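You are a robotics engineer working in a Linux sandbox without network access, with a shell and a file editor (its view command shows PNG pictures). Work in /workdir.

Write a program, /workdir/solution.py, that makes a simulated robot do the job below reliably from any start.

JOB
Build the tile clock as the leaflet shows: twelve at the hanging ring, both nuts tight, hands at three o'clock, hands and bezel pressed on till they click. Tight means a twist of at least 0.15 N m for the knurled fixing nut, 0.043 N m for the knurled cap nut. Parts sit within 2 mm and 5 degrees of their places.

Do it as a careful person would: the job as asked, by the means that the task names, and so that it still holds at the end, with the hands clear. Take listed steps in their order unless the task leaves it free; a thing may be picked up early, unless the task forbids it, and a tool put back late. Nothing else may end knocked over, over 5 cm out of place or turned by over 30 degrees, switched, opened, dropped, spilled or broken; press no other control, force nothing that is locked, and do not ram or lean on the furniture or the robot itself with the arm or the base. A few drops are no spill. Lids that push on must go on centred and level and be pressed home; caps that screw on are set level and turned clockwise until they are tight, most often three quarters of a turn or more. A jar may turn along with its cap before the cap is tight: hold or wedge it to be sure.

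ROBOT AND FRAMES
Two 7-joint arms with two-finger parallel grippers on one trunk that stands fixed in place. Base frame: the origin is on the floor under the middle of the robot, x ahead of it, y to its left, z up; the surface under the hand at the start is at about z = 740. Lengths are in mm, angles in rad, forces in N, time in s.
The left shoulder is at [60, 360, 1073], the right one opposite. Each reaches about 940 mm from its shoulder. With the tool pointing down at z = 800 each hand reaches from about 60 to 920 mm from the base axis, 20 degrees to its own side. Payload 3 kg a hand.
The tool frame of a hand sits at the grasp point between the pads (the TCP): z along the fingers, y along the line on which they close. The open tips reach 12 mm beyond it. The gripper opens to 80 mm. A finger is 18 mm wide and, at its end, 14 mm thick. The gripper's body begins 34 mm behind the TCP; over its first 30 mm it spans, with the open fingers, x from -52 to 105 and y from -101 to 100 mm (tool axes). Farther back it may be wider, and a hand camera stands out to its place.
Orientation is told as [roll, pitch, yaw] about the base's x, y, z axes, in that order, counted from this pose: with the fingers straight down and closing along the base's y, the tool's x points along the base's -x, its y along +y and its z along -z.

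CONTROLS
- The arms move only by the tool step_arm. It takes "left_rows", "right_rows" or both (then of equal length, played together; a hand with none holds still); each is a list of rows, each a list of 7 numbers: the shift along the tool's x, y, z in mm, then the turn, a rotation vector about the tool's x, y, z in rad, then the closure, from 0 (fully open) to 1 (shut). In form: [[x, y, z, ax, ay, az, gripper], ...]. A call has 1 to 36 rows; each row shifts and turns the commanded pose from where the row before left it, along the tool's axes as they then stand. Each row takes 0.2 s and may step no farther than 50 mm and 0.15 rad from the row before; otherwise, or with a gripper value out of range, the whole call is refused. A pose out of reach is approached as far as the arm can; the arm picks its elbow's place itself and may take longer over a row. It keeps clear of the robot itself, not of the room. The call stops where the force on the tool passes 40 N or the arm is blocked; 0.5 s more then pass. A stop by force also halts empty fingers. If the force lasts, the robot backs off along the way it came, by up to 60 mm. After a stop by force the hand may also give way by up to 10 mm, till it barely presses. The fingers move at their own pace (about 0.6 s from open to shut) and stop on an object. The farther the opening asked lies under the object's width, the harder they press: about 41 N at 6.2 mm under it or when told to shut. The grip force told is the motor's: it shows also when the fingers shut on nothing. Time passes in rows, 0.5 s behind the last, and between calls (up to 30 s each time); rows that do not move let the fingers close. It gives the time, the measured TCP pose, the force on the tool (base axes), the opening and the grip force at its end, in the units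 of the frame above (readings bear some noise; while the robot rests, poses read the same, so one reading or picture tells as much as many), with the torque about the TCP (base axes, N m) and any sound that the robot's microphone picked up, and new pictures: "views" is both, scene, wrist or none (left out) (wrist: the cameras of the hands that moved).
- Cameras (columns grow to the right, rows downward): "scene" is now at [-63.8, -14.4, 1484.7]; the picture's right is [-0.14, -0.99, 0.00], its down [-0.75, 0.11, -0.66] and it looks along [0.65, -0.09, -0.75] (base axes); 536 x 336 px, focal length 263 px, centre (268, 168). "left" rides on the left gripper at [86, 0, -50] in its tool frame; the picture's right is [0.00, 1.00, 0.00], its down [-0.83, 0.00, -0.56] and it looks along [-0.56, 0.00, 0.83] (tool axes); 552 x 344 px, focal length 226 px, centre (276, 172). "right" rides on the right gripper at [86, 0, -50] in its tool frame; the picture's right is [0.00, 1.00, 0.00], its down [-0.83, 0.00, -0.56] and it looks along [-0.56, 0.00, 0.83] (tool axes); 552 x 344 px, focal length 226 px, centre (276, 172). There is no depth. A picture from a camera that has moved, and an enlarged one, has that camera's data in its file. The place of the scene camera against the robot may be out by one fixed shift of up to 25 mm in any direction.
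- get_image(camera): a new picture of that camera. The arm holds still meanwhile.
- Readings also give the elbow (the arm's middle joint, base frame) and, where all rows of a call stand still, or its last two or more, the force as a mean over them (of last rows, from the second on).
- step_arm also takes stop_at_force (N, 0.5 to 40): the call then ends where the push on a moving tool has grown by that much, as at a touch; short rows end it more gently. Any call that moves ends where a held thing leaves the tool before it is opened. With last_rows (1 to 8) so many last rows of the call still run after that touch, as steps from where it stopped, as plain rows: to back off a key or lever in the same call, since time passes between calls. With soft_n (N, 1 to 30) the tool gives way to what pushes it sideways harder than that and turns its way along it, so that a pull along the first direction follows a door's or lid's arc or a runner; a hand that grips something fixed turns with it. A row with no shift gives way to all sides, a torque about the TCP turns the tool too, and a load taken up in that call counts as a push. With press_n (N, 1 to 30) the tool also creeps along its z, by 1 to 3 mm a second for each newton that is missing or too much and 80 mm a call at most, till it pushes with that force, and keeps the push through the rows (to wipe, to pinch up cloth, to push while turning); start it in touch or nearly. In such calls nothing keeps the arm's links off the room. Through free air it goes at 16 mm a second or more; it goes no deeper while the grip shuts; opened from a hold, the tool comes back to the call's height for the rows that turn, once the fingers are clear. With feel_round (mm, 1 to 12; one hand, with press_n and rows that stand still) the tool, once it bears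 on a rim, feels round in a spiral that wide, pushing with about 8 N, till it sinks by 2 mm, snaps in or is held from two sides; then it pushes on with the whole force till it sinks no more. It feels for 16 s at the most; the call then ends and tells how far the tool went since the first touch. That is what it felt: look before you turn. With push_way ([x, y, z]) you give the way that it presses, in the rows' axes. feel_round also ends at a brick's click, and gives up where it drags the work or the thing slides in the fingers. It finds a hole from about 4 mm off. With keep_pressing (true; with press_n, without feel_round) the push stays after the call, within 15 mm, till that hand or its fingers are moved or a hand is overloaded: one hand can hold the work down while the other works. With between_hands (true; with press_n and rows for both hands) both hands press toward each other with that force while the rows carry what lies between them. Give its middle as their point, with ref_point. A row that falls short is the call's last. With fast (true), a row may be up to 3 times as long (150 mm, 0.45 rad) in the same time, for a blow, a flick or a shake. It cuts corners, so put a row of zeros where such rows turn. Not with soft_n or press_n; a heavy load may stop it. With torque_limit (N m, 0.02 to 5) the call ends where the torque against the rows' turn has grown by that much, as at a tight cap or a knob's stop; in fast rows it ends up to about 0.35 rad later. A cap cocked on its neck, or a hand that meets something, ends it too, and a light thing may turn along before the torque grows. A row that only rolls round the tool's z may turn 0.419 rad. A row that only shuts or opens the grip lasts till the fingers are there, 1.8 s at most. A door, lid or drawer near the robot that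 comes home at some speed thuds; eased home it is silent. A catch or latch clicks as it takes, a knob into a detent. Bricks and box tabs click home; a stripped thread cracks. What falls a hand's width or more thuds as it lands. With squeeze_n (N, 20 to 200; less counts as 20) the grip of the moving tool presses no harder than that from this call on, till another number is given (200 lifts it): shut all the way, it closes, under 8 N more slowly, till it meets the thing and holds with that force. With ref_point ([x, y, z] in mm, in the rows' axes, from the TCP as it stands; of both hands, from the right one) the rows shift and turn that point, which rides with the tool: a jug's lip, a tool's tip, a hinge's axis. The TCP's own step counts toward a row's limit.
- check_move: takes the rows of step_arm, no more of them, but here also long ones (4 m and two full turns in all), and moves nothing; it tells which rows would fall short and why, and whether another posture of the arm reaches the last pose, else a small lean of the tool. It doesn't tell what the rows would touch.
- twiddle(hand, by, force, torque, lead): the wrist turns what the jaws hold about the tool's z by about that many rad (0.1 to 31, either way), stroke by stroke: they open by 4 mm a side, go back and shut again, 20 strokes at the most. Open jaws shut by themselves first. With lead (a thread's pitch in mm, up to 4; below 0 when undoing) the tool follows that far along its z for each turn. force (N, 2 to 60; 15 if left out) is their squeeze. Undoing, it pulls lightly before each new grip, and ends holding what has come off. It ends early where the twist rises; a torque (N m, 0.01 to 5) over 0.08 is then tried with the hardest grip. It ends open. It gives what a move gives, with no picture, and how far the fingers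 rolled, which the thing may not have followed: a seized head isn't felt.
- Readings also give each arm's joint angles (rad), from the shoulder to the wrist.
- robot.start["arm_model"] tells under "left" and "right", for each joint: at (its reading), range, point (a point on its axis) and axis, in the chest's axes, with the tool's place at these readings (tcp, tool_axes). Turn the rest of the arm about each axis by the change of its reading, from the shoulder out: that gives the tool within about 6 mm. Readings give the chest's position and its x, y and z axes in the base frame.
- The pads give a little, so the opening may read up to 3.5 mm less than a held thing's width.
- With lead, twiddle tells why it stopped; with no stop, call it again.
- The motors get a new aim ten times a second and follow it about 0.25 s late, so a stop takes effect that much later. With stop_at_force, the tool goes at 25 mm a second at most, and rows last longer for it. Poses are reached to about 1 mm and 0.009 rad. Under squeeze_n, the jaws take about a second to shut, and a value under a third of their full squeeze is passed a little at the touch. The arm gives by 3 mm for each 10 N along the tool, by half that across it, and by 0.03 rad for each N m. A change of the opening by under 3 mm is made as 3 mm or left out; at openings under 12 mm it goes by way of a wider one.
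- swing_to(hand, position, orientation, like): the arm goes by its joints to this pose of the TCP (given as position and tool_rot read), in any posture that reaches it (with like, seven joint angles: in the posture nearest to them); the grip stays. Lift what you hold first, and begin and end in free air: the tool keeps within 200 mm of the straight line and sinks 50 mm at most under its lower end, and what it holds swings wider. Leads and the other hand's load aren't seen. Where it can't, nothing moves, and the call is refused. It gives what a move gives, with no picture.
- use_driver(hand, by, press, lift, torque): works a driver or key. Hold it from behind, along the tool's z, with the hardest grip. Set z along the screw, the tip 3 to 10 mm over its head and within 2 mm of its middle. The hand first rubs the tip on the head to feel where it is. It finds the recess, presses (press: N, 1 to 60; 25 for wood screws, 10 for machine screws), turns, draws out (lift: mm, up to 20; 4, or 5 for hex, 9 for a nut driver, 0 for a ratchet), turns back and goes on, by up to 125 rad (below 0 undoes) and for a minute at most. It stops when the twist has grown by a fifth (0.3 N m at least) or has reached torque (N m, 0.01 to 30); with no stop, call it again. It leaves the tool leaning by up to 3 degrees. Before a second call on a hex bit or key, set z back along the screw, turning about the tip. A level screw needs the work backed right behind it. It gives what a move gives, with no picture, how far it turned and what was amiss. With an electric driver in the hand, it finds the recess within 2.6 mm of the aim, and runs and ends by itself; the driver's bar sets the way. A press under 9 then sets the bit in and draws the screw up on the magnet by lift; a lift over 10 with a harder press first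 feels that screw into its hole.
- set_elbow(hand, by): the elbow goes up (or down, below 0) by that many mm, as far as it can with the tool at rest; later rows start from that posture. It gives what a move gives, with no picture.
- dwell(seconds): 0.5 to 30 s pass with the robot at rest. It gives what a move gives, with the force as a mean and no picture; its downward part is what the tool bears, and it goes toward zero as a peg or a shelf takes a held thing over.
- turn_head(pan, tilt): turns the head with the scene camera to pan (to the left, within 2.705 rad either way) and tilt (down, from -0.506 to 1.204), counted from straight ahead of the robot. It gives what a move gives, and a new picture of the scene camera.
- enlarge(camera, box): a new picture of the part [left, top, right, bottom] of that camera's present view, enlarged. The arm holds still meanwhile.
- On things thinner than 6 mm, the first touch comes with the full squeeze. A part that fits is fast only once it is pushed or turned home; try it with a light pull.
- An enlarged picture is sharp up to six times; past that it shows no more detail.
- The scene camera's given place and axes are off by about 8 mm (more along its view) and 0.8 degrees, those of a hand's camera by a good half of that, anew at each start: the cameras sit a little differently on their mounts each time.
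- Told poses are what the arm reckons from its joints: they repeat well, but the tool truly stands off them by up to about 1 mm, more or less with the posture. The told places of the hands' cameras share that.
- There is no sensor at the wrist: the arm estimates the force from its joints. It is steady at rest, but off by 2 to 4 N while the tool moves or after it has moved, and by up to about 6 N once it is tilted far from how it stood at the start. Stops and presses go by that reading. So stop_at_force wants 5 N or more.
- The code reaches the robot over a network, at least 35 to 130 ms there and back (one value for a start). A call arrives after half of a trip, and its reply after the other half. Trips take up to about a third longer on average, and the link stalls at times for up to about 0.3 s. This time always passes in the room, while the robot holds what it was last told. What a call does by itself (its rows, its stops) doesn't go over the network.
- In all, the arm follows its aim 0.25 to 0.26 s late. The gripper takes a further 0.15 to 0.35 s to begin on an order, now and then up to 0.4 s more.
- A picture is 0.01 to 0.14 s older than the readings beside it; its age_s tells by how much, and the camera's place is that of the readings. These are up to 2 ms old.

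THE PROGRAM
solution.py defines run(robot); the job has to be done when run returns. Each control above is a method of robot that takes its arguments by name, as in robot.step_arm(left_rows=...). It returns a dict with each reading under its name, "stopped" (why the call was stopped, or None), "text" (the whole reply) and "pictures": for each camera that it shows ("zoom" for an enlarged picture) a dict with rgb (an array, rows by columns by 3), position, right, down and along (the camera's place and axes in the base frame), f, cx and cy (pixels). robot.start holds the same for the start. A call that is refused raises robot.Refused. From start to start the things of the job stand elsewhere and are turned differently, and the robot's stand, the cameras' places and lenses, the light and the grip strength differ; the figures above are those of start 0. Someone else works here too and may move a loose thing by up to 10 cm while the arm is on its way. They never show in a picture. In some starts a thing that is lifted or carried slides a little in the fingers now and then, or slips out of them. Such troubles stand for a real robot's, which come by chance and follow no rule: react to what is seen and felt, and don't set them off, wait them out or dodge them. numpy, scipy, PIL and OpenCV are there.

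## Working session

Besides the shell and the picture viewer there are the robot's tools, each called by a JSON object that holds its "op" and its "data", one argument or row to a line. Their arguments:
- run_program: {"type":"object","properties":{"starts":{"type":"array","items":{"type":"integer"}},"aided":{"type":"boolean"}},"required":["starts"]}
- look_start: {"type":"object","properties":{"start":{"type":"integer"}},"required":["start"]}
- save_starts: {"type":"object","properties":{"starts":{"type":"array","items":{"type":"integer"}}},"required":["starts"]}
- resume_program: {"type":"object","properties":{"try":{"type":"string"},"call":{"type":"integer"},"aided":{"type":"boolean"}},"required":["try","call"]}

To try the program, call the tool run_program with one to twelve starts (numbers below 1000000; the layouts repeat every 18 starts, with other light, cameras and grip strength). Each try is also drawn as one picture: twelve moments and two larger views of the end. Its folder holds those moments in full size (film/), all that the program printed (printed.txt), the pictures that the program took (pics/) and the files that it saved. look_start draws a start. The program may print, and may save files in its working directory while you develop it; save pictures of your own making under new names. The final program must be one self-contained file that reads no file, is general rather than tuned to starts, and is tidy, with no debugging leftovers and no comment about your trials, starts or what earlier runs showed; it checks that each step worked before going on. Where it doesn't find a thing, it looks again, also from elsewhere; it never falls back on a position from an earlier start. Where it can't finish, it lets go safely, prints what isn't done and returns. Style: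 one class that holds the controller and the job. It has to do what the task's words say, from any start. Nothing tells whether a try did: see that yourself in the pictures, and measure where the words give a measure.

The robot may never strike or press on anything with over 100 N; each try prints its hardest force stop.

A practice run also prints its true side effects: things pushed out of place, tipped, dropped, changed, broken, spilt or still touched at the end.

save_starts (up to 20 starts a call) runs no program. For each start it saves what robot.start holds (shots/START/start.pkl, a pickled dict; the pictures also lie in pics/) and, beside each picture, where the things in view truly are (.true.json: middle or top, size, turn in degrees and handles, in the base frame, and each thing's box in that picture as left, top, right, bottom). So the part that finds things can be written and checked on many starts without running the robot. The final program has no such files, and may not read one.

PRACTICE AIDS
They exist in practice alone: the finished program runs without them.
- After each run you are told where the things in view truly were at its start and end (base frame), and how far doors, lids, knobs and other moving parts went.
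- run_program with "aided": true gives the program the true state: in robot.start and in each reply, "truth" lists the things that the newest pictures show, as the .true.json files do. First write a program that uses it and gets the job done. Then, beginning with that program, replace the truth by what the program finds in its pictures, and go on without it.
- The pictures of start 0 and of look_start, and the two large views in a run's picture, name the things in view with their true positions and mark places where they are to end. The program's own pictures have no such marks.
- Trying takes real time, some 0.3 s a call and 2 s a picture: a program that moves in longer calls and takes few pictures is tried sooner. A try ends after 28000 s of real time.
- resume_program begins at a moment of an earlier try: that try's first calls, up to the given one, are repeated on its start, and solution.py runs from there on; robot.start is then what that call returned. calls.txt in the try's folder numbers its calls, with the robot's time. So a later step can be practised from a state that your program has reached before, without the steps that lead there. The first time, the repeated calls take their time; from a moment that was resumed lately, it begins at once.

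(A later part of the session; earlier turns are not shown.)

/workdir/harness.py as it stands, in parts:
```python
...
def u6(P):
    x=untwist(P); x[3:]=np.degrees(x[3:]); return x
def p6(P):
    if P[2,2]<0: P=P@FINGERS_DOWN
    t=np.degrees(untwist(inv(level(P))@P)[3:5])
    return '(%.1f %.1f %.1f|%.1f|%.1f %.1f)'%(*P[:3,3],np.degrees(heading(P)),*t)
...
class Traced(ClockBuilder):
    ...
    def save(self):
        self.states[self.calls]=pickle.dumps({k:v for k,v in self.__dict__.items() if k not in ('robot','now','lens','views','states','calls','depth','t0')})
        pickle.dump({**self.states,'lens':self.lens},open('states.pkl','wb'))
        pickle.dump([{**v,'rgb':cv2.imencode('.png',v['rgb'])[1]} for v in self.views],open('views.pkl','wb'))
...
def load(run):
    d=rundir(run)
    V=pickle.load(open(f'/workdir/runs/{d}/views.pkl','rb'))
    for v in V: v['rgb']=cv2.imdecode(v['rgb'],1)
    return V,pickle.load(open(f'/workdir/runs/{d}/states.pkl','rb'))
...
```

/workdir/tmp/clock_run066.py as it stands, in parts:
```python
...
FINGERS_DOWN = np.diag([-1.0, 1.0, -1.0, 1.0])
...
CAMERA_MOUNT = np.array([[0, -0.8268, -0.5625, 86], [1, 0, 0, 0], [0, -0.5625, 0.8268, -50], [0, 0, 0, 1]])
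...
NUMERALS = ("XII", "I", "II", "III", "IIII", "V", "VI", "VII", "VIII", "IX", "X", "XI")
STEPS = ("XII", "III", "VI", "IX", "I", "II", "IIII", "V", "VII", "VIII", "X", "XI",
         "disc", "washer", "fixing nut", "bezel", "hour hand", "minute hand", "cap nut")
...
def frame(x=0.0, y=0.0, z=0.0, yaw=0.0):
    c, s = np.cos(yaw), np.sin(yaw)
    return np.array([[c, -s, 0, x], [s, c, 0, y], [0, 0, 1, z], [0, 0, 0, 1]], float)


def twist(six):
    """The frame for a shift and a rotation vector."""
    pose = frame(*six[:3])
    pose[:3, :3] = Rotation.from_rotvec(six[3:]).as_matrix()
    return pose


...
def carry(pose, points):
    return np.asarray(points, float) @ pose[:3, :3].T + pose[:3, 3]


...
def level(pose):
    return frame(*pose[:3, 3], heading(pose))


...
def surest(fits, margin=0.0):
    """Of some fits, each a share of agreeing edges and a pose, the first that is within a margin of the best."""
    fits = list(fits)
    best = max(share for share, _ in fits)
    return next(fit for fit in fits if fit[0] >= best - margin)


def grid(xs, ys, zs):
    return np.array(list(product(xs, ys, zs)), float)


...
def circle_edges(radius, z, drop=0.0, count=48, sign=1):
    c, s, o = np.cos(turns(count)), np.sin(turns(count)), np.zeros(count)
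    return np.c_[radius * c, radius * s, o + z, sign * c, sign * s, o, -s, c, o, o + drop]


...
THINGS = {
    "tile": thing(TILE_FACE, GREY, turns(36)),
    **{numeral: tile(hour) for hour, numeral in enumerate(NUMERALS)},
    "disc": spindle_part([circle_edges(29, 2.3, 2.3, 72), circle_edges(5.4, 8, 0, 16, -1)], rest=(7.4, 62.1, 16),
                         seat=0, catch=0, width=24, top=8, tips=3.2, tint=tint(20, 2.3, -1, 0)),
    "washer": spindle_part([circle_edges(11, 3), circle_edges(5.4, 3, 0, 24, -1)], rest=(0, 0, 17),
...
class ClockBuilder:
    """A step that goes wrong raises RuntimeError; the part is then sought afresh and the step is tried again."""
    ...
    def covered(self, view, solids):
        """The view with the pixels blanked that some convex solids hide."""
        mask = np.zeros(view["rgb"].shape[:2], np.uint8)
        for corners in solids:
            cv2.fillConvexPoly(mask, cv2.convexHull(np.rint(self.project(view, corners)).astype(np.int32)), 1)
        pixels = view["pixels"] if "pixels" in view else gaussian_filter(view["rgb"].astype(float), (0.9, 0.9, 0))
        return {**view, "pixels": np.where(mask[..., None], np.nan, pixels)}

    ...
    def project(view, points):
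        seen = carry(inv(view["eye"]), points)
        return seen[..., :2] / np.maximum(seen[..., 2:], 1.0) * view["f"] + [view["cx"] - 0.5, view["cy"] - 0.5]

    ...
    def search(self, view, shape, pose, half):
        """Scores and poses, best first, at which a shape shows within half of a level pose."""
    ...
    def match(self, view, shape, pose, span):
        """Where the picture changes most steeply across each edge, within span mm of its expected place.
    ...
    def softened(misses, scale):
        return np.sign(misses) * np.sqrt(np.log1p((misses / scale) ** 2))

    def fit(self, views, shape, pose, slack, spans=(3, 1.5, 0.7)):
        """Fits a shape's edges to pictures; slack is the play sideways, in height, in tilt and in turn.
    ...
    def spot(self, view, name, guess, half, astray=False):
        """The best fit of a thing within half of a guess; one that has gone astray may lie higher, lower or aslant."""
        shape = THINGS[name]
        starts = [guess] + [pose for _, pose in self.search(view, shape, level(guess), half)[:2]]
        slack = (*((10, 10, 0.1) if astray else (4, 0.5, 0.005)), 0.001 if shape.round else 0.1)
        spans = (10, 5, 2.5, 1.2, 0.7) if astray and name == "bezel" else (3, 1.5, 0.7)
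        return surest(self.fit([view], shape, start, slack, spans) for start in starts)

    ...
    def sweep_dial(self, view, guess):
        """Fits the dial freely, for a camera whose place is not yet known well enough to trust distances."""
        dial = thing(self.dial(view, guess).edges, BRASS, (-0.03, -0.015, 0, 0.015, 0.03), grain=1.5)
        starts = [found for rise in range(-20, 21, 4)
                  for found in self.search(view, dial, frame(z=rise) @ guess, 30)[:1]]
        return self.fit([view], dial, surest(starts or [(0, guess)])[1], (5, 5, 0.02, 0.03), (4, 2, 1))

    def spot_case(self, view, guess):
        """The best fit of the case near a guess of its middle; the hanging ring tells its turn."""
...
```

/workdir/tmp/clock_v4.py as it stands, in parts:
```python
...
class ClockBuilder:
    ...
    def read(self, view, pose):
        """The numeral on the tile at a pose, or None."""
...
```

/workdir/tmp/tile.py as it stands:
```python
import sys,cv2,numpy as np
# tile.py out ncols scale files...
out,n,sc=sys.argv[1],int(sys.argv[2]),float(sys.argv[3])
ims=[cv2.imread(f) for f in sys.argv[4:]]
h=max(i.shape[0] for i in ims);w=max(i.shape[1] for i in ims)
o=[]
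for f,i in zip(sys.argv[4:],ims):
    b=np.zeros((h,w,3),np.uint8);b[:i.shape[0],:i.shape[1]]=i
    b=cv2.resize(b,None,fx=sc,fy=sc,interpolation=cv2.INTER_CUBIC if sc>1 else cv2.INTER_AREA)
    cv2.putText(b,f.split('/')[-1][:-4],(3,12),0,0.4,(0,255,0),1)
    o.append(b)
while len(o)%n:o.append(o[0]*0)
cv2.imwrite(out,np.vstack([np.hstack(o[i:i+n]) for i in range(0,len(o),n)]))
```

```bash
cd /workdir && cat > tmp/c93.py <<'E'
import sys,json; sys.path.insert(0,'/workdir')
from harness import *
from PIL import Image
D='/workdir/runs/066_start93/pics/'
def view(n,mount=CAMERA_MOUNT,opening=None):
    j=json.load(open(D+'%03d_zoom.json'%n)); rgb=np.array(Image.open(D+'%03d_zoom.png'%n).convert('RGB'))
    eye=np.eye(4); eye[:3,:3]=Rotation.from_matrix(np.array([j['right'],j['down'],j['along']]).T).as_matrix(); eye[:3,3]=j['position']
    tool=eye@inv(CAMERA_MOUNT)
    v={**j,'rgb':rgb,'tool':tool,'eye':tool@mount}
    half=(opening or 80)/2
    tip = grid((-10.5, 10.5), (half - 1.5, half + 16), (-12, 12.5))
    root = np.vstack([tip[tip[:, 2] < 0], grid((-14, 14), (half + 12, half + 62), (-36,))])
    return b.covered(v, [carry(tool, solid * [1, side, 1]) for solid in (tip, root) for side in (1, -1)])
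b=ClockBuilder.__new__(ClockBuilder); b.fitted={}; b.hand='left'; b.mount={'left':CAMERA_MOUNT}; b.load=None; b.heights={'left':742,'right':740}
case=frame(632,-84,766,np.radians(3)); b.places={'case':case}
pairs=[]
for n in (37,40,43,45,48,50):
    v=view(n); s,p=b.sweep_dial(v,case); pairs.append((v,b.match(v,b.dial(v,p),p,1)))
def misses(x):
    mount, dial, edge_bias = CAMERA_MOUNT @ twist(x[:6]), case @ twist(x[6:12]), x[12]
    off = [b.misses({**view, "eye": view["tool"] @ mount}, dial, matched) - edge_bias / matched.scale for view, matched in pairs]
    return np.r_[0.3 * b.softened(np.concatenate(off), 0.3), x[:3] / 8, x[3:6] / 0.01, x[8] / 5, x[9:11] / 0.003]
x = least_squares(misses, np.zeros(13), x_scale="jac").x
M=CAMERA_MOUNT@twist(x[:6]); b.mount['left']=M; case=level(case@twist(x[6:12])); b.heights['left']=case[2,3]-24
print('mount',u6(twist(x[:6])),'case',p6(case))
if __name__=='__main__':
    part=THINGS['cap nut']
    hi,lo=view(853,M,24),view(855,M,24)
    g=frame(*lo['tool'][:2,3],case[2,3]-24+13.5)
    s,p=b.spot(hi,'cap nut',g,15); print('glance',s,p6(p))
    for sl,sp in (((2,.4,.005,.001),(1.5,.7)),((4,4,.03,.001),(3,1.5,.7))):
        s,q=b.fit([hi,lo],part,p,sl,sp); print('pick',s,p6(q),'tool',p6(lo['tool']))
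    b.fitted={n:THINGS[n].seat for n in STEPS[:-1]}; b.places={'case':frame(626,-85,case[2,3],np.radians(4))}
    for n in (864,875,888):
        v=view(n,M,13); s,c=b.spot_case(v,b.places['case']); print(n,'case',s,p6(c),'tool',p6(v['tool']))
    ims=[]
    for n in (865,869,876,883,889,896):
        v=view(n,M,13); pose=v['tool']@inv(part.grips[0]); print(n,'tool',p6(v['tool']),'rel case',carry(inv(c),v['tool'][:3,3]))
        F=[b.fit([v],part,frame(z=-d)@pose,(.4,3,.01,.001),(2,1,.6)) for d in (0,3,6)]+[b.fit([v],part,frame(z=-d)@pose,(2,3,.1,.001),(4,2,1,.6)) for d in (0,4)]
        for s,q in F: print('   %.2f'%s,p6(FINGERS_DOWN@inv(v['tool'])@q))
        im=v['rgb'].copy()
        for col,q in (((0,255,0),pose),((255,0,0),surest(F,.06)[1])):
            for z in (0.6,9.6):
                for u in b.project(v,carry(q,circle_edges(6.8,z)[:,:3])): cv2.circle(im,tuple(np.rint(u).astype(int).tolist()),1,col,-1)
        for z in (30,34,37):
            for u in b.project(v,carry(c,circle_edges(2,z,0,16)[:,:3])): cv2.circle(im,tuple(np.rint(u).astype(int).tolist()),1,(0,255,255),-1)
        ims.append(im[:,90:460])
    Image.fromarray(np.vstack([np.hstack(ims[:3]),np.hstack(ims[3:])])).save('/workdir/tmp/a.png')
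E
python3 tmp/c93.py
```

```text
mount [ 0.6   0.04  5.41  0.54 -0.71  0.  ] case (632.8 -84.2 764.0|2.6|0.0 0.0)
glance 0.875 (611.0 328.1 753.6|-0.0|0.0 -0.0)
pick 0.7916666666666666 (611.0 328.2 753.9|-0.0|-0.0 0.0) tool (611.2 328.6 786.6|-87.7|-0.1 0.2)
pick 0.875 (611.0 328.6 754.4|-0.0|-0.1 -0.0) tool (611.2 328.6 786.6|-87.7|-0.1 0.2)
864 case 0.8695652173913043 (627.0 -85.8 763.7|3.6|0.0 0.0) tool (627.0 -84.9 821.7|-86.5|0.1 -0.1)
875 case 0.8810810810810811 (627.6 -82.8 764.2|2.9|0.0 0.0) tool (629.7 -83.3 822.9|-86.4|-0.0 0.3)
888 case 0.8594594594594595 (626.1 -81.0 764.5|3.0|0.0 0.0) tool (627.8 -81.5 823.1|-87.1|-0.1 0.9)
865 tool (626.9 -84.8 821.8|-86.5|0.1 -0.1) rel case [ 0.61 -3.89 57.23]
   0.91 (0.1 0.2 -14.4|0.0|-0.0 0.0)
   0.42 (0.2 0.2 -16.5|0.0|-0.0 0.2)
   0.62 (0.0 0.2 -21.0|0.0|-0.0 0.0)
   0.91 (0.7 0.4 -14.8|0.0|0.3 -1.1)
   0.96 (1.2 0.4 -15.1|0.0|0.5 -1.7)
869 tool (627.0 -84.2 814.7|-86.5|-0.3 -0.1) rel case [ 0.77 -3.22 50.14]
   0.91 (0.1 0.2 -14.5|0.0|-0.1 0.1)
   0.54 (-0.0 -0.0 -17.7|-0.0|-0.0 0.0)
   0.31 (-0.1 0.2 -20.6|0.0|-0.0 0.0)
   0.52 (1.5 -1.3 -11.8|-0.0|0.4 6.7)
   0.91 (1.4 0.3 -15.3|0.0|0.0 -1.9)
876 tool (629.5 -83.5 823.3|-86.3|0.0 0.3) rel case [ 3.24 -2.65 58.71]
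   0.83 (0.0 0.2 -14.4|-0.0|-0.1 -0.0)
   0.47 (-0.1 0.2 -16.4|-0.0|-0.0 -0.1)
   0.58 (0.0 -0.3 -20.6|0.0|0.0 -0.0)
   0.86 (0.3 0.4 -14.5|0.0|1.0 -0.4)
   0.87 (1.0 0.3 -14.9|0.0|0.0 -1.6)
883 tool (627.4 -81.5 814.8|-86.8|-0.0 0.2) rel case [ 1.31 -0.54 50.29]
   0.91 (0.0 0.3 -14.5|0.0|-0.1 0.0)
   0.44 (0.0 0.2 -16.6|0.0|0.0 0.0)
   0.58 (0.0 0.0 -19.8|0.0|-0.0 0.0)
   0.42 (0.3 2.0 -11.3|-0.1|-2.8 -2.2)
   0.96 (0.9 0.2 -15.0|-0.0|-0.4 -1.4)
889 tool (627.9 -81.7 823.6|-87.2|-0.0 0.9) rel case [ 1.76 -0.85 59.08]
   1.00 (0.0 0.2 -14.5|-0.0|-0.1 -0.0)
   0.65 (0.0 0.1 -16.6|0.0|0.0 -0.0)
   0.54 (0.2 -0.1 -21.1|0.0|0.0 0.0)
   1.00 (0.5 0.3 -14.8|-0.0|-0.3 -1.0)
   1.00 (1.1 0.3 -15.1|-0.0|-0.3 -1.9)
896 tool (625.8 -80.2 814.8|-87.2|-0.0 0.3) rel case [-0.21  0.77 50.3 ]
   0.96 (-0.0 0.3 -14.6|-0.0|-0.0 -0.1)
   0.44 (0.0 0.2 -16.7|0.0|0.0 0.0)
   0.46 (0.1 -0.0 -20.7|0.0|-0.0 -0.0)
   0.96 (0.2 0.3 -14.7|0.0|0.2 -0.6)
   0.91 (0.7 0.3 -15.0|0.0|0.1 -1.4)
```

View /workdir/tmp/a.png

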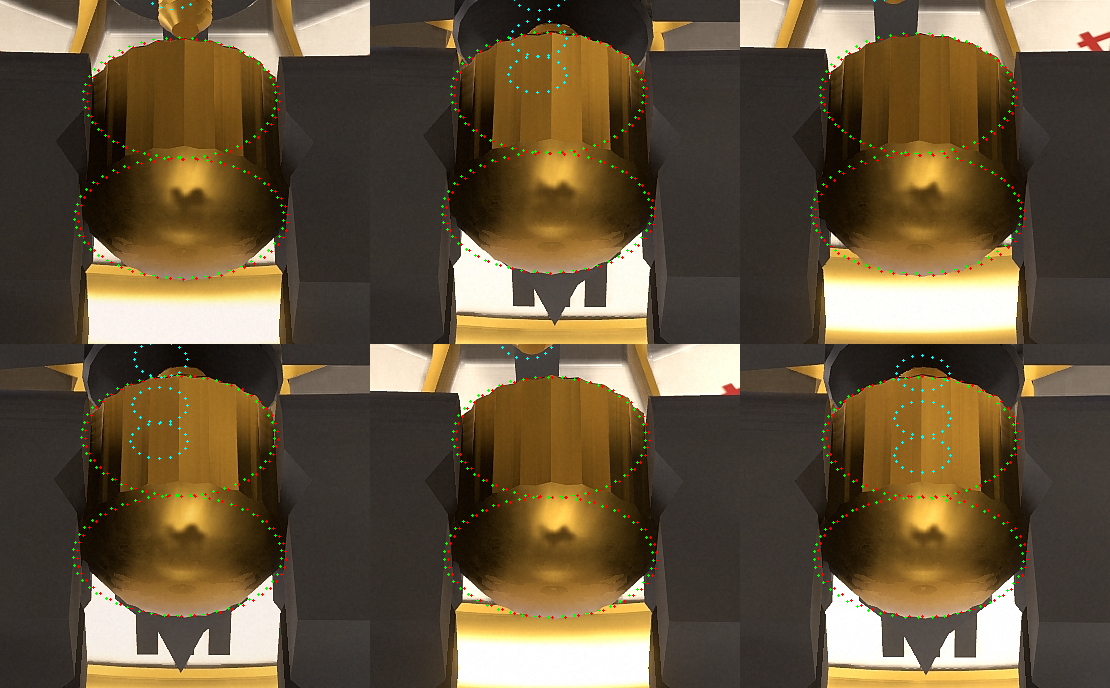

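```bash
cd /workdir && cat > tmp/gaps.py <<'E'
import sys,re,glob,pickle; sys.path.insert(0,'/workdir')
from harness import *
name=sys.argv[1]
for d in sorted(sum([glob.glob('/workdir/runs/%s_*'%r) for r in sys.argv[2:]],[])):
    L=open(d+'/log.txt').read().split('\n'); S=pickle.load(open(d+'/states.pkl','rb')); out=[]; cur=None
    for i,l in enumerate(L):
        m=re.search(r'#(\d+) .* install (.*)$',l)
        if m: cur=m.group(2)
        if cur!=name: continue
        m=re.search(r'#(\d+) .* [LR] (measure) ',l)
        if m and 'release' in ' '.join(L[i-3:i]):
            st=pickle.loads(S[int(m.group(1))]); 
            if name in st['places']:
                off=inv(st['places']['case']@THINGS[name].seat)@st['places'][name]; out.append('rel %.1f'%off[2,3])
        if 'feel_round' in l: out.append('FEEL')
        m=re.search(r'sits .* (True|False) \((\S+) (\S+) (\S+)\|',l)
        if m and abs(float(m.group(2)))<5 and abs(float(m.group(3)))<5: out.append('seen %s%s'%(m.group(4),'' if m.group(1)=='True' else '!'))
        if ' twiddle ' in l: out.append('t%s%s'%(l.split()[-1],'*' if '| None |' not in l else ''))
    print(os.path.basename(d),' '.join(out))
E
python3 tmp/gaps.py "cap nut" 064 065; python3 tmp/gaps.py "fixing nut" 064
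```

```text
064_start54 rel 5.8 seen 4.7|0.0 t7.40 t7.40 t7.40 t7.40 t7.40 t0.98* seen 0.8|-0.0
064_start55 rel 5.0 seen 4.6|0.0 t7.40 t7.40 t7.40 t7.40 t7.40 t0.75* seen 0.7|-0.0
064_start56 rel 5.7 seen 4.7|-0.0 t7.40 t7.40 t7.40 t7.40 t7.40 t1.13* seen 0.5|0.0
064_start57 rel 5.3 seen 5.1|0.0 t7.40 t7.40 t7.40 t7.40 t7.40 t1.10* seen 0.8|0.0
064_start58 rel 5.5 seen 1.0|-0.0 t7.40 t7.40 t7.40 t7.40 t7.40 t0.38* seen 0.6|0.0
064_start59 rel 5.3 seen 5.4|0.0 t7.40 t7.40 t7.40 t7.40 t7.40 t0.80* seen 0.7|0.0
064_start66 rel 5.4 seen 4.7|0.0 t7.40 t7.40 t7.40 t7.40 t7.40 t0.38* seen 0.4|-0.0
064_start67 rel 5.2 seen 4.9|-0.0 t7.40 t7.40 t7.40 t7.40 t7.40 t0.16* seen 0.2|0.0
064_start68 rel 5.7 seen 4.1|-0.0 t7.40 t7.40 t7.40 t7.40 t7.40 t0.91* seen 0.5|-0.0
064_start69 rel 5.9 seen 4.9|0.0 t0.65* t7.40 t7.40 t7.40 t7.40 t6.56* seen 0.6|0.0
064_start70 rel 5.4 seen 4.3|0.0 t7.40 t7.40 t7.40 t7.40 t7.40 t0.75* seen 0.6|-0.0
064_start71 rel 5.7 seen 2.1|0.0 t7.40 t7.40 t7.40 t7.40 t7.40 t0.93* seen 1.2|-0.0
065_start72 
065_start73 rel 4.9 seen 4.4|0.0 t7.40 t7.40 t7.40 t7.40 t7.40 t0.72* seen 0.6|0.0
065_start75 
065_start76 FEEL rel 5.6 seen 4.4|0.0 t7.40 t7.40 t7.40 t7.40 t6.49* t0.04* t0.21* t0.19* seen 0.4|-0.0 t0.04* t0.21* t0.21* t0.19* t0.21* t0.19* t0.21* t0.21* seen 0.4|-0.0
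065_start78 rel 5.3 seen 4.4|0.0 t7.40 t7.40 t7.40 t7.40 t7.40 t0.85* seen 0.2|0.0
065_start79 rel 4.8 seen 3.9|-0.0 t7.40 t7.40 t7.40 t7.40 t7.40 t0.73* seen -0.2|-0.0
065_start81 rel 6.0 seen 3.7|0.0 t7.40 t7.40 t7.40 t7.40 t7.40 t0.98* seen 0.1|-0.0
065_start82 rel 5.0 seen 4.3|-0.0 t7.40 t7.40 t7.40 t7.40 t7.40 t1.12* seen 0.7|0.0
065_start84 rel 5.1 seen 4.7|-0.0 t7.40 t7.40 t7.40 t7.40 t7.40 t0.80* seen 0.8|0.0
065_start85 rel 4.6 seen 4.1|0.0 t7.40 t7.40 t7.40 t7.40 t7.40 t0.73* seen 0.4|0.0
065_start87 rel 5.0 seen 4.9|0.0 t7.40 t7.40 t7.40 t7.40 t7.40 t0.38* seen 0.2|0.0
065_start88 rel 4.6 seen 4.2|-0.0 t7.40 t7.40 t7.40 t7.40 t7.40 t0.75* seen 0.4|-0.0
064_start54 rel 9.6 seen 8.5|0.0 t7.40 t7.40 t7.40 t7.40 t7.40 t1.57* seen 0.7|0.0
064_start55 rel 9.4 seen 9.4|-0.0 t7.40 t7.40 t7.40 t7.40 t7.40 t1.13* seen -0.0|0.0
064_start56 rel 9.2 seen 8.8|-0.0 t7.40 t7.40 t7.40 t7.40 t7.40 t1.12* seen -0.5|0.0
064_start57 rel 8.9 seen 9.1|0.0 t7.40 t7.40 t7.40 t7.40 t7.40 t1.12* seen 0.2|0.0
064_start58 rel 10.5 seen 8.6|0.0 t7.40 t7.40 t7.40 t7.40 t7.40 t1.12* seen -0.2|0.0
064_start59 rel 9.9 seen 8.9|0.0 t7.40 t7.40 t7.40 t7.40 t7.40 t1.12* seen 0.5|0.0
064_start66 rel 9.2 seen 8.8|-0.0 t7.40 t7.40 t7.40 t7.40 t7.40 t1.13* seen -0.1|0.0
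064_start67 rel 9.1 seen 8.5|-0.0 t7.40 t7.40 t7.40 t7.40 t7.40 t0.73* seen 0.2|0.0
064_start68 rel 9.9 seen 8.6|-0.0 t7.40 t7.40 t7.40 t7.40 t7.40 t1.12* seen 0.2|0.0
064_start69 rel 10.4 seen 8.9|-0.0 t7.40 t7.40 t7.40 t7.40 t7.40 t1.12* seen -0.8|-0.0
064_start70 rel 9.3 seen 8.9|0.0 t7.40 t7.40 t7.40 t7.40 t7.40 t1.13* seen 0.5|0.0
064_start71 rel 9.4 seen 9.3|0.0 t7.40 t7.40 t7.40 t7.40 t7.40 t1.12* seen 1.0|0.0
```

```bash
cd /workdir && cat > tmp/gaps2.py <<'E'
import sys,re,glob,pickle,collections; sys.path.insert(0,'/workdir')
from harness import *
R=collections.defaultdict(list)
for d in sorted(sum([glob.glob('/workdir/runs/%s_*'%r) for r in sys.argv[1:]],[])):
    L=open(d+'/log.txt').read().split('\n'); S=pickle.load(open(d+'/states.pkl','rb')); cur=None; feel=0
    for i,l in enumerate(L):
        m=re.search(r'#(\d+) .* install (.*)$',l)
        if m: cur=m.group(2); feel=0
        if 'feel_round' in l: feel+=1
        m=re.search(r'#(\d+) .* [LR] (measure) ',l)
        if m and 'release' in ' '.join(L[i-3:i]):
            st=pickle.loads(S[int(m.group(1))])
            if cur in st['places']:
                off=inv(st['places']['case']@THINGS[cur].seat)@st['places'][cur]
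                ok=next((x for x in L[i:i+400] if re.search(r'^ *sits|!! confirm',x)),'')
                R['tile' if cur in NUMERALS else cur].append((off[2,3],feel,' True ' in ok,os.path.basename(d)[9:]))
for k,v in R.items():
    g=np.array([x[0] for x in v]); print(k,len(v),'drop',THINGS['I' if k=='tile' else k].drop,'mean %.2f sd %.2f'%(g.mean(),g.std()),np.percentile(g,[0,5,50,95,100]))
    print('   feel:',[(round(a,1),f,o,s) for a,f,o,s in v if f]); print('   bad:',[(round(a,1),s) for a,f,o,s in v if not o])
E
python3 tmp/gaps2.py 064 065 | sed 's/np.float64//g'
```

```text
tile 286 drop 1.7 mean 0.42 sd 0.48 [-1.65 -0.39  0.45  1.14  1.75]
   feel: [((-0.4), 1, True, '54'), ((0.8), 1, True, '55'), ((0.2), 1, True, '55'), ((0.8), 1, True, '55'), ((0.7), 1, True, '57'), ((1.0), 1, True, '57'), ((0.2), 1, True, '57'), ((0.2), 1, True, '58'), ((0.5), 1, True, '59'), ((0.7), 1, True, '66'), ((0.5), 1, True, '66'), ((0.3), 1, True, '69'), ((1.7), 2, True, '71'), ((1.6), 2, True, '71'), ((0.9), 1, True, '71'), ((0.4), 1, True, '71'), ((1.8), 2, True, '71'), ((0.6), 1, True, '72'), ((0.8), 1, True, '75'), ((1.1), 1, True, '75'), ((1.4), 1, True, '76'), ((0.5), 1, True, '76'), ((0.3), 1, True, '78'), ((0.5), 1, True, '81'), ((0.2), 1, True, '82'), ((1.4), 1, True, '84'), ((0.3), 1, True, '84'), ((0.1), 1, True, '84'), ((0.3), 1, True, '85'), ((0.6), 1, True, '85'), ((1.0), 1, True, '85'), ((-0.0), 1, True, '87'), ((0.2), 1, True, '87'), ((0.2), 1, True, '87')]
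   bad: []
disc 24 drop 6 mean 0.15 sd 0.35 [-0.72 -0.54  0.22  0.59  0.78]
   feel: []
   bad: []
washer 25 drop 6 mean 0.63 sd 1.26 [-2.26 -1.64  0.53  2.22  4.49]
   feel: []
   bad: [((4.5), '67')]
fixing nut 24 drop 10.7 mean 9.48 sd 0.44 [ 8.89  8.92  9.3  10.34 10.55]
   feel: []
   bad: []
bezel 25 drop 8.5 mean 6.33 sd 0.84 [4.85 5.13 6.18 7.62 8.05]
   feel: [((4.9), 2, False, '54')]
   bad: [((4.9), '54'), ((5.9), '54'), ((6.1), '69'), ((7.4), '71'), ((6.2), '72'), ((6.0), '78'), ((6.6), '82'), ((6.5), '85')]
hour hand 23 drop 2.7 mean 1.12 sd 0.93 [-1.06 -1.04  1.29  2.11  2.4 ]
   feel: [((0.7), 1, True, '54'), ((1.6), 1, True, '55'), ((-1.1), 1, True, '56'), ((-0.9), 1, True, '58'), ((-1.1), 1, True, '59'), ((1.3), 1, True, '67'), ((1.8), 1, True, '68'), ((1.9), 1, True, '70'), ((2.1), 1, True, '71'), ((0.9), 1, True, '73'), ((1.2), 1, True, '79')]
   bad: []
minute hand 22 drop 2.7 mean 1.99 sd 0.57 [-0.08  1.35  2.08  2.64  2.67]
   feel: [((2.0), 1, True, '58'), ((2.2), 3, True, '59'), ((2.7), 2, True, '66'), ((2.3), 1, True, '67'), ((2.4), 1, True, '68'), ((1.7), 1, True, '70'), ((1.3), 1, True, '71'), ((2.1), 1, True, '84')]
   bad: []
cap nut 22 drop 6.0 mean 5.31 sd 0.39 [4.56 4.66 5.29 5.91 5.98]
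   feel: [((5.6), 1, True, '76')]
   bad: []
```

```bash
cd /workdir && cat > tmp/sits.py <<'E'
import sys,re,glob,collections,os,numpy as np
np.set_printoptions(precision=1,suppress=True,linewidth=200)
R=collections.defaultdict(list)
for d in sorted(sum([glob.glob('/workdir/runs/%s_*'%r) for r in sys.argv[1:]],[])):
    h=None
    for l in open(d+'/log.txt'):
        m=re.search(r' confirm (.*) (\S+)$',l)
        if m and '!!' not in l: h=m.group(2)
        m=re.search(r'sits (.*) (True|False) \((\S+) (\S+) (\S+)\|(\S+)\|(\S+) (\S+)\)',l)
        if m and h is not None:
            n=m.group(1); x,y,z,yaw,a,b=map(float,m.groups()[2:])
            R[('tile' if n[0] in 'IVX' else n,h)].append((np.hypot(x,y),z,np.hypot(a,b),abs(yaw),m.group(2)=='True',os.path.basename(d)[9:])); h=None
for k,v in R.items():
    A=np.array([x[:4] for x in v if x[4]]); print(k,len(v),'xy',np.percentile(A[:,0],[50,95,100]),'z',np.percentile(A[:,1],[0,5,50,95,100]),'tilt',np.percentile(A[:,2],[50,95,100]))
    bad=[(np.array(x[:4]),x[5]) for x in v if not x[4]]
    if bad: print('    bad',*['%s@%s'%b for b in bad])
E
python3 tmp/sits.py 064 065; for s in 94 99; do echo $s; awk '{printf "%s:%s ", $1,substr($4,1,2)} END{print ""}' runs/066_start$s/calls.txt | grep -o ".\{500\}[0-9]*:tw" | head -1; done
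```

```text
('tile', '0') 286 xy [0.4 0.8 1.3] z [-0.5 -0.1  0.5  0.9  1.3] tilt [0.4 1.1 1.6]
('disc', '0') 24 xy [0.5 0.8 0.9] z [-0.8 -0.3  0.3  1.1  1.6] tilt [0.2 0.4 0.4]
('washer', '0') 25 xy [0.3 0.5 0.6] z [-0.9 -0.8 -0.3  0.5  0.7] tilt [0.2 0.4 0.4]
    bad [ 0.9  6.8 33.5  2.3]@67
('fixing nut', '9') 24 xy [0.3 0.6 0.7] z [3.2 8.5 8.9 9.4 9.5] tilt [0.5 0.6 0.6]
('fixing nut', '0') 24 xy [0.3 0.4 0.4] z [-0.8 -0.5  0.2  1.   1.3] tilt [0.1 0.4 0.4]
('bezel', '1.20') 33 xy [0.7 1.1 1.1] z [0.8 1.4 1.8 2.  2.4] tilt [0.2 0.4 0.4]
    bad [199.6  -9.2   5.7   6.1]@54 [2.4 2.5 1.  0. ]@54 [3.5 2.5 0.9 0. ]@69 [2.7 2.6 0.6 0. ]@71 [2.6 2.6 1.2 0. ]@71 [3.3 3.  1.  0. ]@72 [4.7 2.8 1.5 0. ]@78 [2.  2.8 1.1 0. ]@82 [2.9 2.2 1.1 0. ]@85
('bezel', '0') 24 xy [0.6 0.9 0.9] z [0.1 0.3 0.7 1.  1.1] tilt [0.3 0.4 0.5]
('hour hand', '1') 27 xy [0.2 0.4 0.6] z [0.  0.1 1.7 2.  2.1] tilt [0.1 0.1 0.2]
('hour hand', '0') 23 xy [0.2 0.3 0.5] z [-1.1 -0.9  0.5  0.8  0.9] tilt [0.1 0.1 0.1]
('minute hand', '1') 28 xy [0.2 0.6 0.6] z [-0.6 -0.5  0.1  0.5  0.9] tilt [0.1 0.3 0.6]
    bad [0.1 4.4 0.2 2.9]@70
('minute hand', '0') 22 xy [0.1 0.4 0.6] z [0.7 0.7 1.  1.3 1.3] tilt [0.1 0.1 0.1]
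('cap nut', '4.30') 22 xy [0.4 0.6 0.6] z [1.  2.2 4.4 5.1 5.4] tilt [0.1 0.2 0.2]
('cap nut', '0') 22 xy [0.4 0.5 0.6] z [-0.2  0.1  0.6  0.8  1.2] tilt [0.1 0.2 0.2]
94
st 416:en 417:en 418:st 419:sw 420:sw 421:en 422:st 423:en 424:st 425:st 426:st 427:st 428:en 429:en 430:st 431:st 432:st 433:st 434:st 435:st 436:en 437:en 438:st 439:st 440:sw 441:sw 442:st 443:en 444:st 445:en 446:st 447:st 448:st 449:st 450:en 451:en 452:st 453:st 454:st 455:st 456:st 457:st 458:st 459:en 460:en 461:st 462:st 463:st 464:st 465:sw 466:sw 467:ge 468:en 469:sw 470:sw 471:st 472:sw 473:sw 474:sw 475:ge 476:en 477:sw 478:en 479:en 480:st 481:sw 482:st 483:st 484:st 485:st 486:st 487:tw
99
st 515:en 516:st 517:st 518:st 519:st 520:st 521:st 522:en 523:en 524:st 525:st 526:st 527:st 528:st 529:st 530:st 531:en 532:en 533:st 534:st 535:sw 536:sw 537:sw 538:st 539:en 540:st 541:en 542:st 543:st 544:st 545:st 546:st 547:st 548:st 549:en 550:en 551:st 552:st 553:st 554:st 555:st 556:st 557:en 558:en 559:st 560:st 561:st 562:st 563:sw 564:sw 565:sw 566:ge 567:en 568:sw 569:sw 570:st 571:sw 572:sw 573:sw 574:ge 575:en 576:sw 577:en 578:en 579:st 580:sw 581:st 582:st 583:st 584:st 585:st 586:tw
```

```bash
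cd /workdir && awk 'NR>1{d=$2-p; if(d>6 && $4=="step_arm") printf "%s:%s(%.0f) ", $1,$2,d} {p=$2} END{print ""}' runs/066_start101/calls.txt; awk 'NR>=385 && NR<=470{printf "%s:%s(%.1f) ", $1,substr($4,1,2),$2-p} {p=$2} END{print ""}' runs/066_start101/calls.txt; ls runs/066_start101/pics/*.png | sort -V | awk -F/ '{printf "%s ", substr($4,1,5)}' | cut -c400-1000
```

```text
154:179.2(7) 165:198.3(6) 301:368.3(7) 306:382.6(11) 319:404.4(8) 345:444.0(7) 399:530.0(17) 411:556.4(17) 424:579.1(14) 513:688.8(6) 632:1005.4(6) 698:1086.9(7) 705:1099.8(9) 740:1147.7(6) 
385:st(3.8) 386:en(0.0) 387:st(1.2) 388:st(0.7) 389:st(1.9) 390:st(0.9) 391:st(3.5) 392:en(0.1) 393:en(0.0) 394:st(1.3) 395:st(0.7) 396:st(1.2) 397:st(1.1) 398:en(0.0) 399:st(17.0) 400:st(1.1) 401:st(1.1) 402:st(1.0) 403:en(0.0) 404:en(1.1) 405:st(1.3) 406:st(0.7) 407:st(0.7) 408:st(1.1) 409:st(1.2) 410:en(0.0) 411:st(17.1) 412:st(1.0) 413:st(1.0) 414:st(1.1) 415:en(0.0) 416:en(0.0) 417:st(1.3) 418:st(0.8) 419:st(0.7) 420:st(0.7) 421:st(1.3) 422:st(0.7) 423:en(0.0) 424:st(14.1) 425:st(1.0) 426:st(1.0) 427:st(1.3) 428:st(2.8) 429:st(1.4) 430:st(1.3) 431:st(1.8) 432:st(1.3) 433:sw(1.6) 434:sw(1.4) 435:sw(1.4) 436:st(1.4) 437:sw(1.3) 438:sw(2.0) 439:sw(1.2) 440:ge(0.1) 441:en(0.0) 442:sw(3.1) 443:sw(1.3) 444:sw(1.3) 445:st(1.2) 446:sw(2.2) 447:sw(2.2) 448:en(0.0) 449:en(0.2) 450:sw(1.3) 451:st(1.5) 452:en(0.1) 453:st(0.8) 454:sw(2.6) 455:st(0.7) 456:en(0.1) 457:st(2.7) 458:st(0.7) 459:sw(2.9) 460:en(0.0) 461:st(3.6) 462:en(0.0) 463:st(1.2) 464:st(0.8) 465:st(0.7) 466:st(0.8) 467:st(1.3) 468:st(0.9) 469:st(2.8) 470:en(0.0) 
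_z 199_z 202_z 208_z 209_z 220_z 221_z 230_z 232_z 239_z 240_z 247_z 248_z 254_z 256_z 264_z 265_z 272_z 273_z 278_z 280_z 285_z 286_z 296_z 297_z 300_z 302_z 308_z 309_z 317_z 318_z 325_z 327_z 332_z 333_z 338_z 343_z 344_z 350_z 353_z 366_z 368_z 375_z 376_z 384_z 385_z 395_z 402_z 406_z 408_z 415_z 416_z 423_z 424_z 428_z 430_z 436_z 437_z 443_z 448_z 449_z 456_z 461_z 462_z 469_z 487_r 488_z 496_z 497_z 500_z 504_z 508_z 510_z 518_z 519_z 529_z 530_z 533_z 535_z 542_z 543_z 551_z 552_z 556_z 559_z 564_z 565_z 572_z 573_z 578_z 580_z 588_z 589_z 595_z 596_z 602_z 604_z 611_z 612_z 620_z 621_
```

```bash
cd /workdir && python3 tmp/tile.py tmp/a.png 4 0.6 $(for n in 430 436 437 443 448 449 456 461 462 469 496 497 500 508 510 518 519 529 530 533; do echo runs/066_start101/pics/${n}_zoom.png; done)
```

```text
(no output)
```

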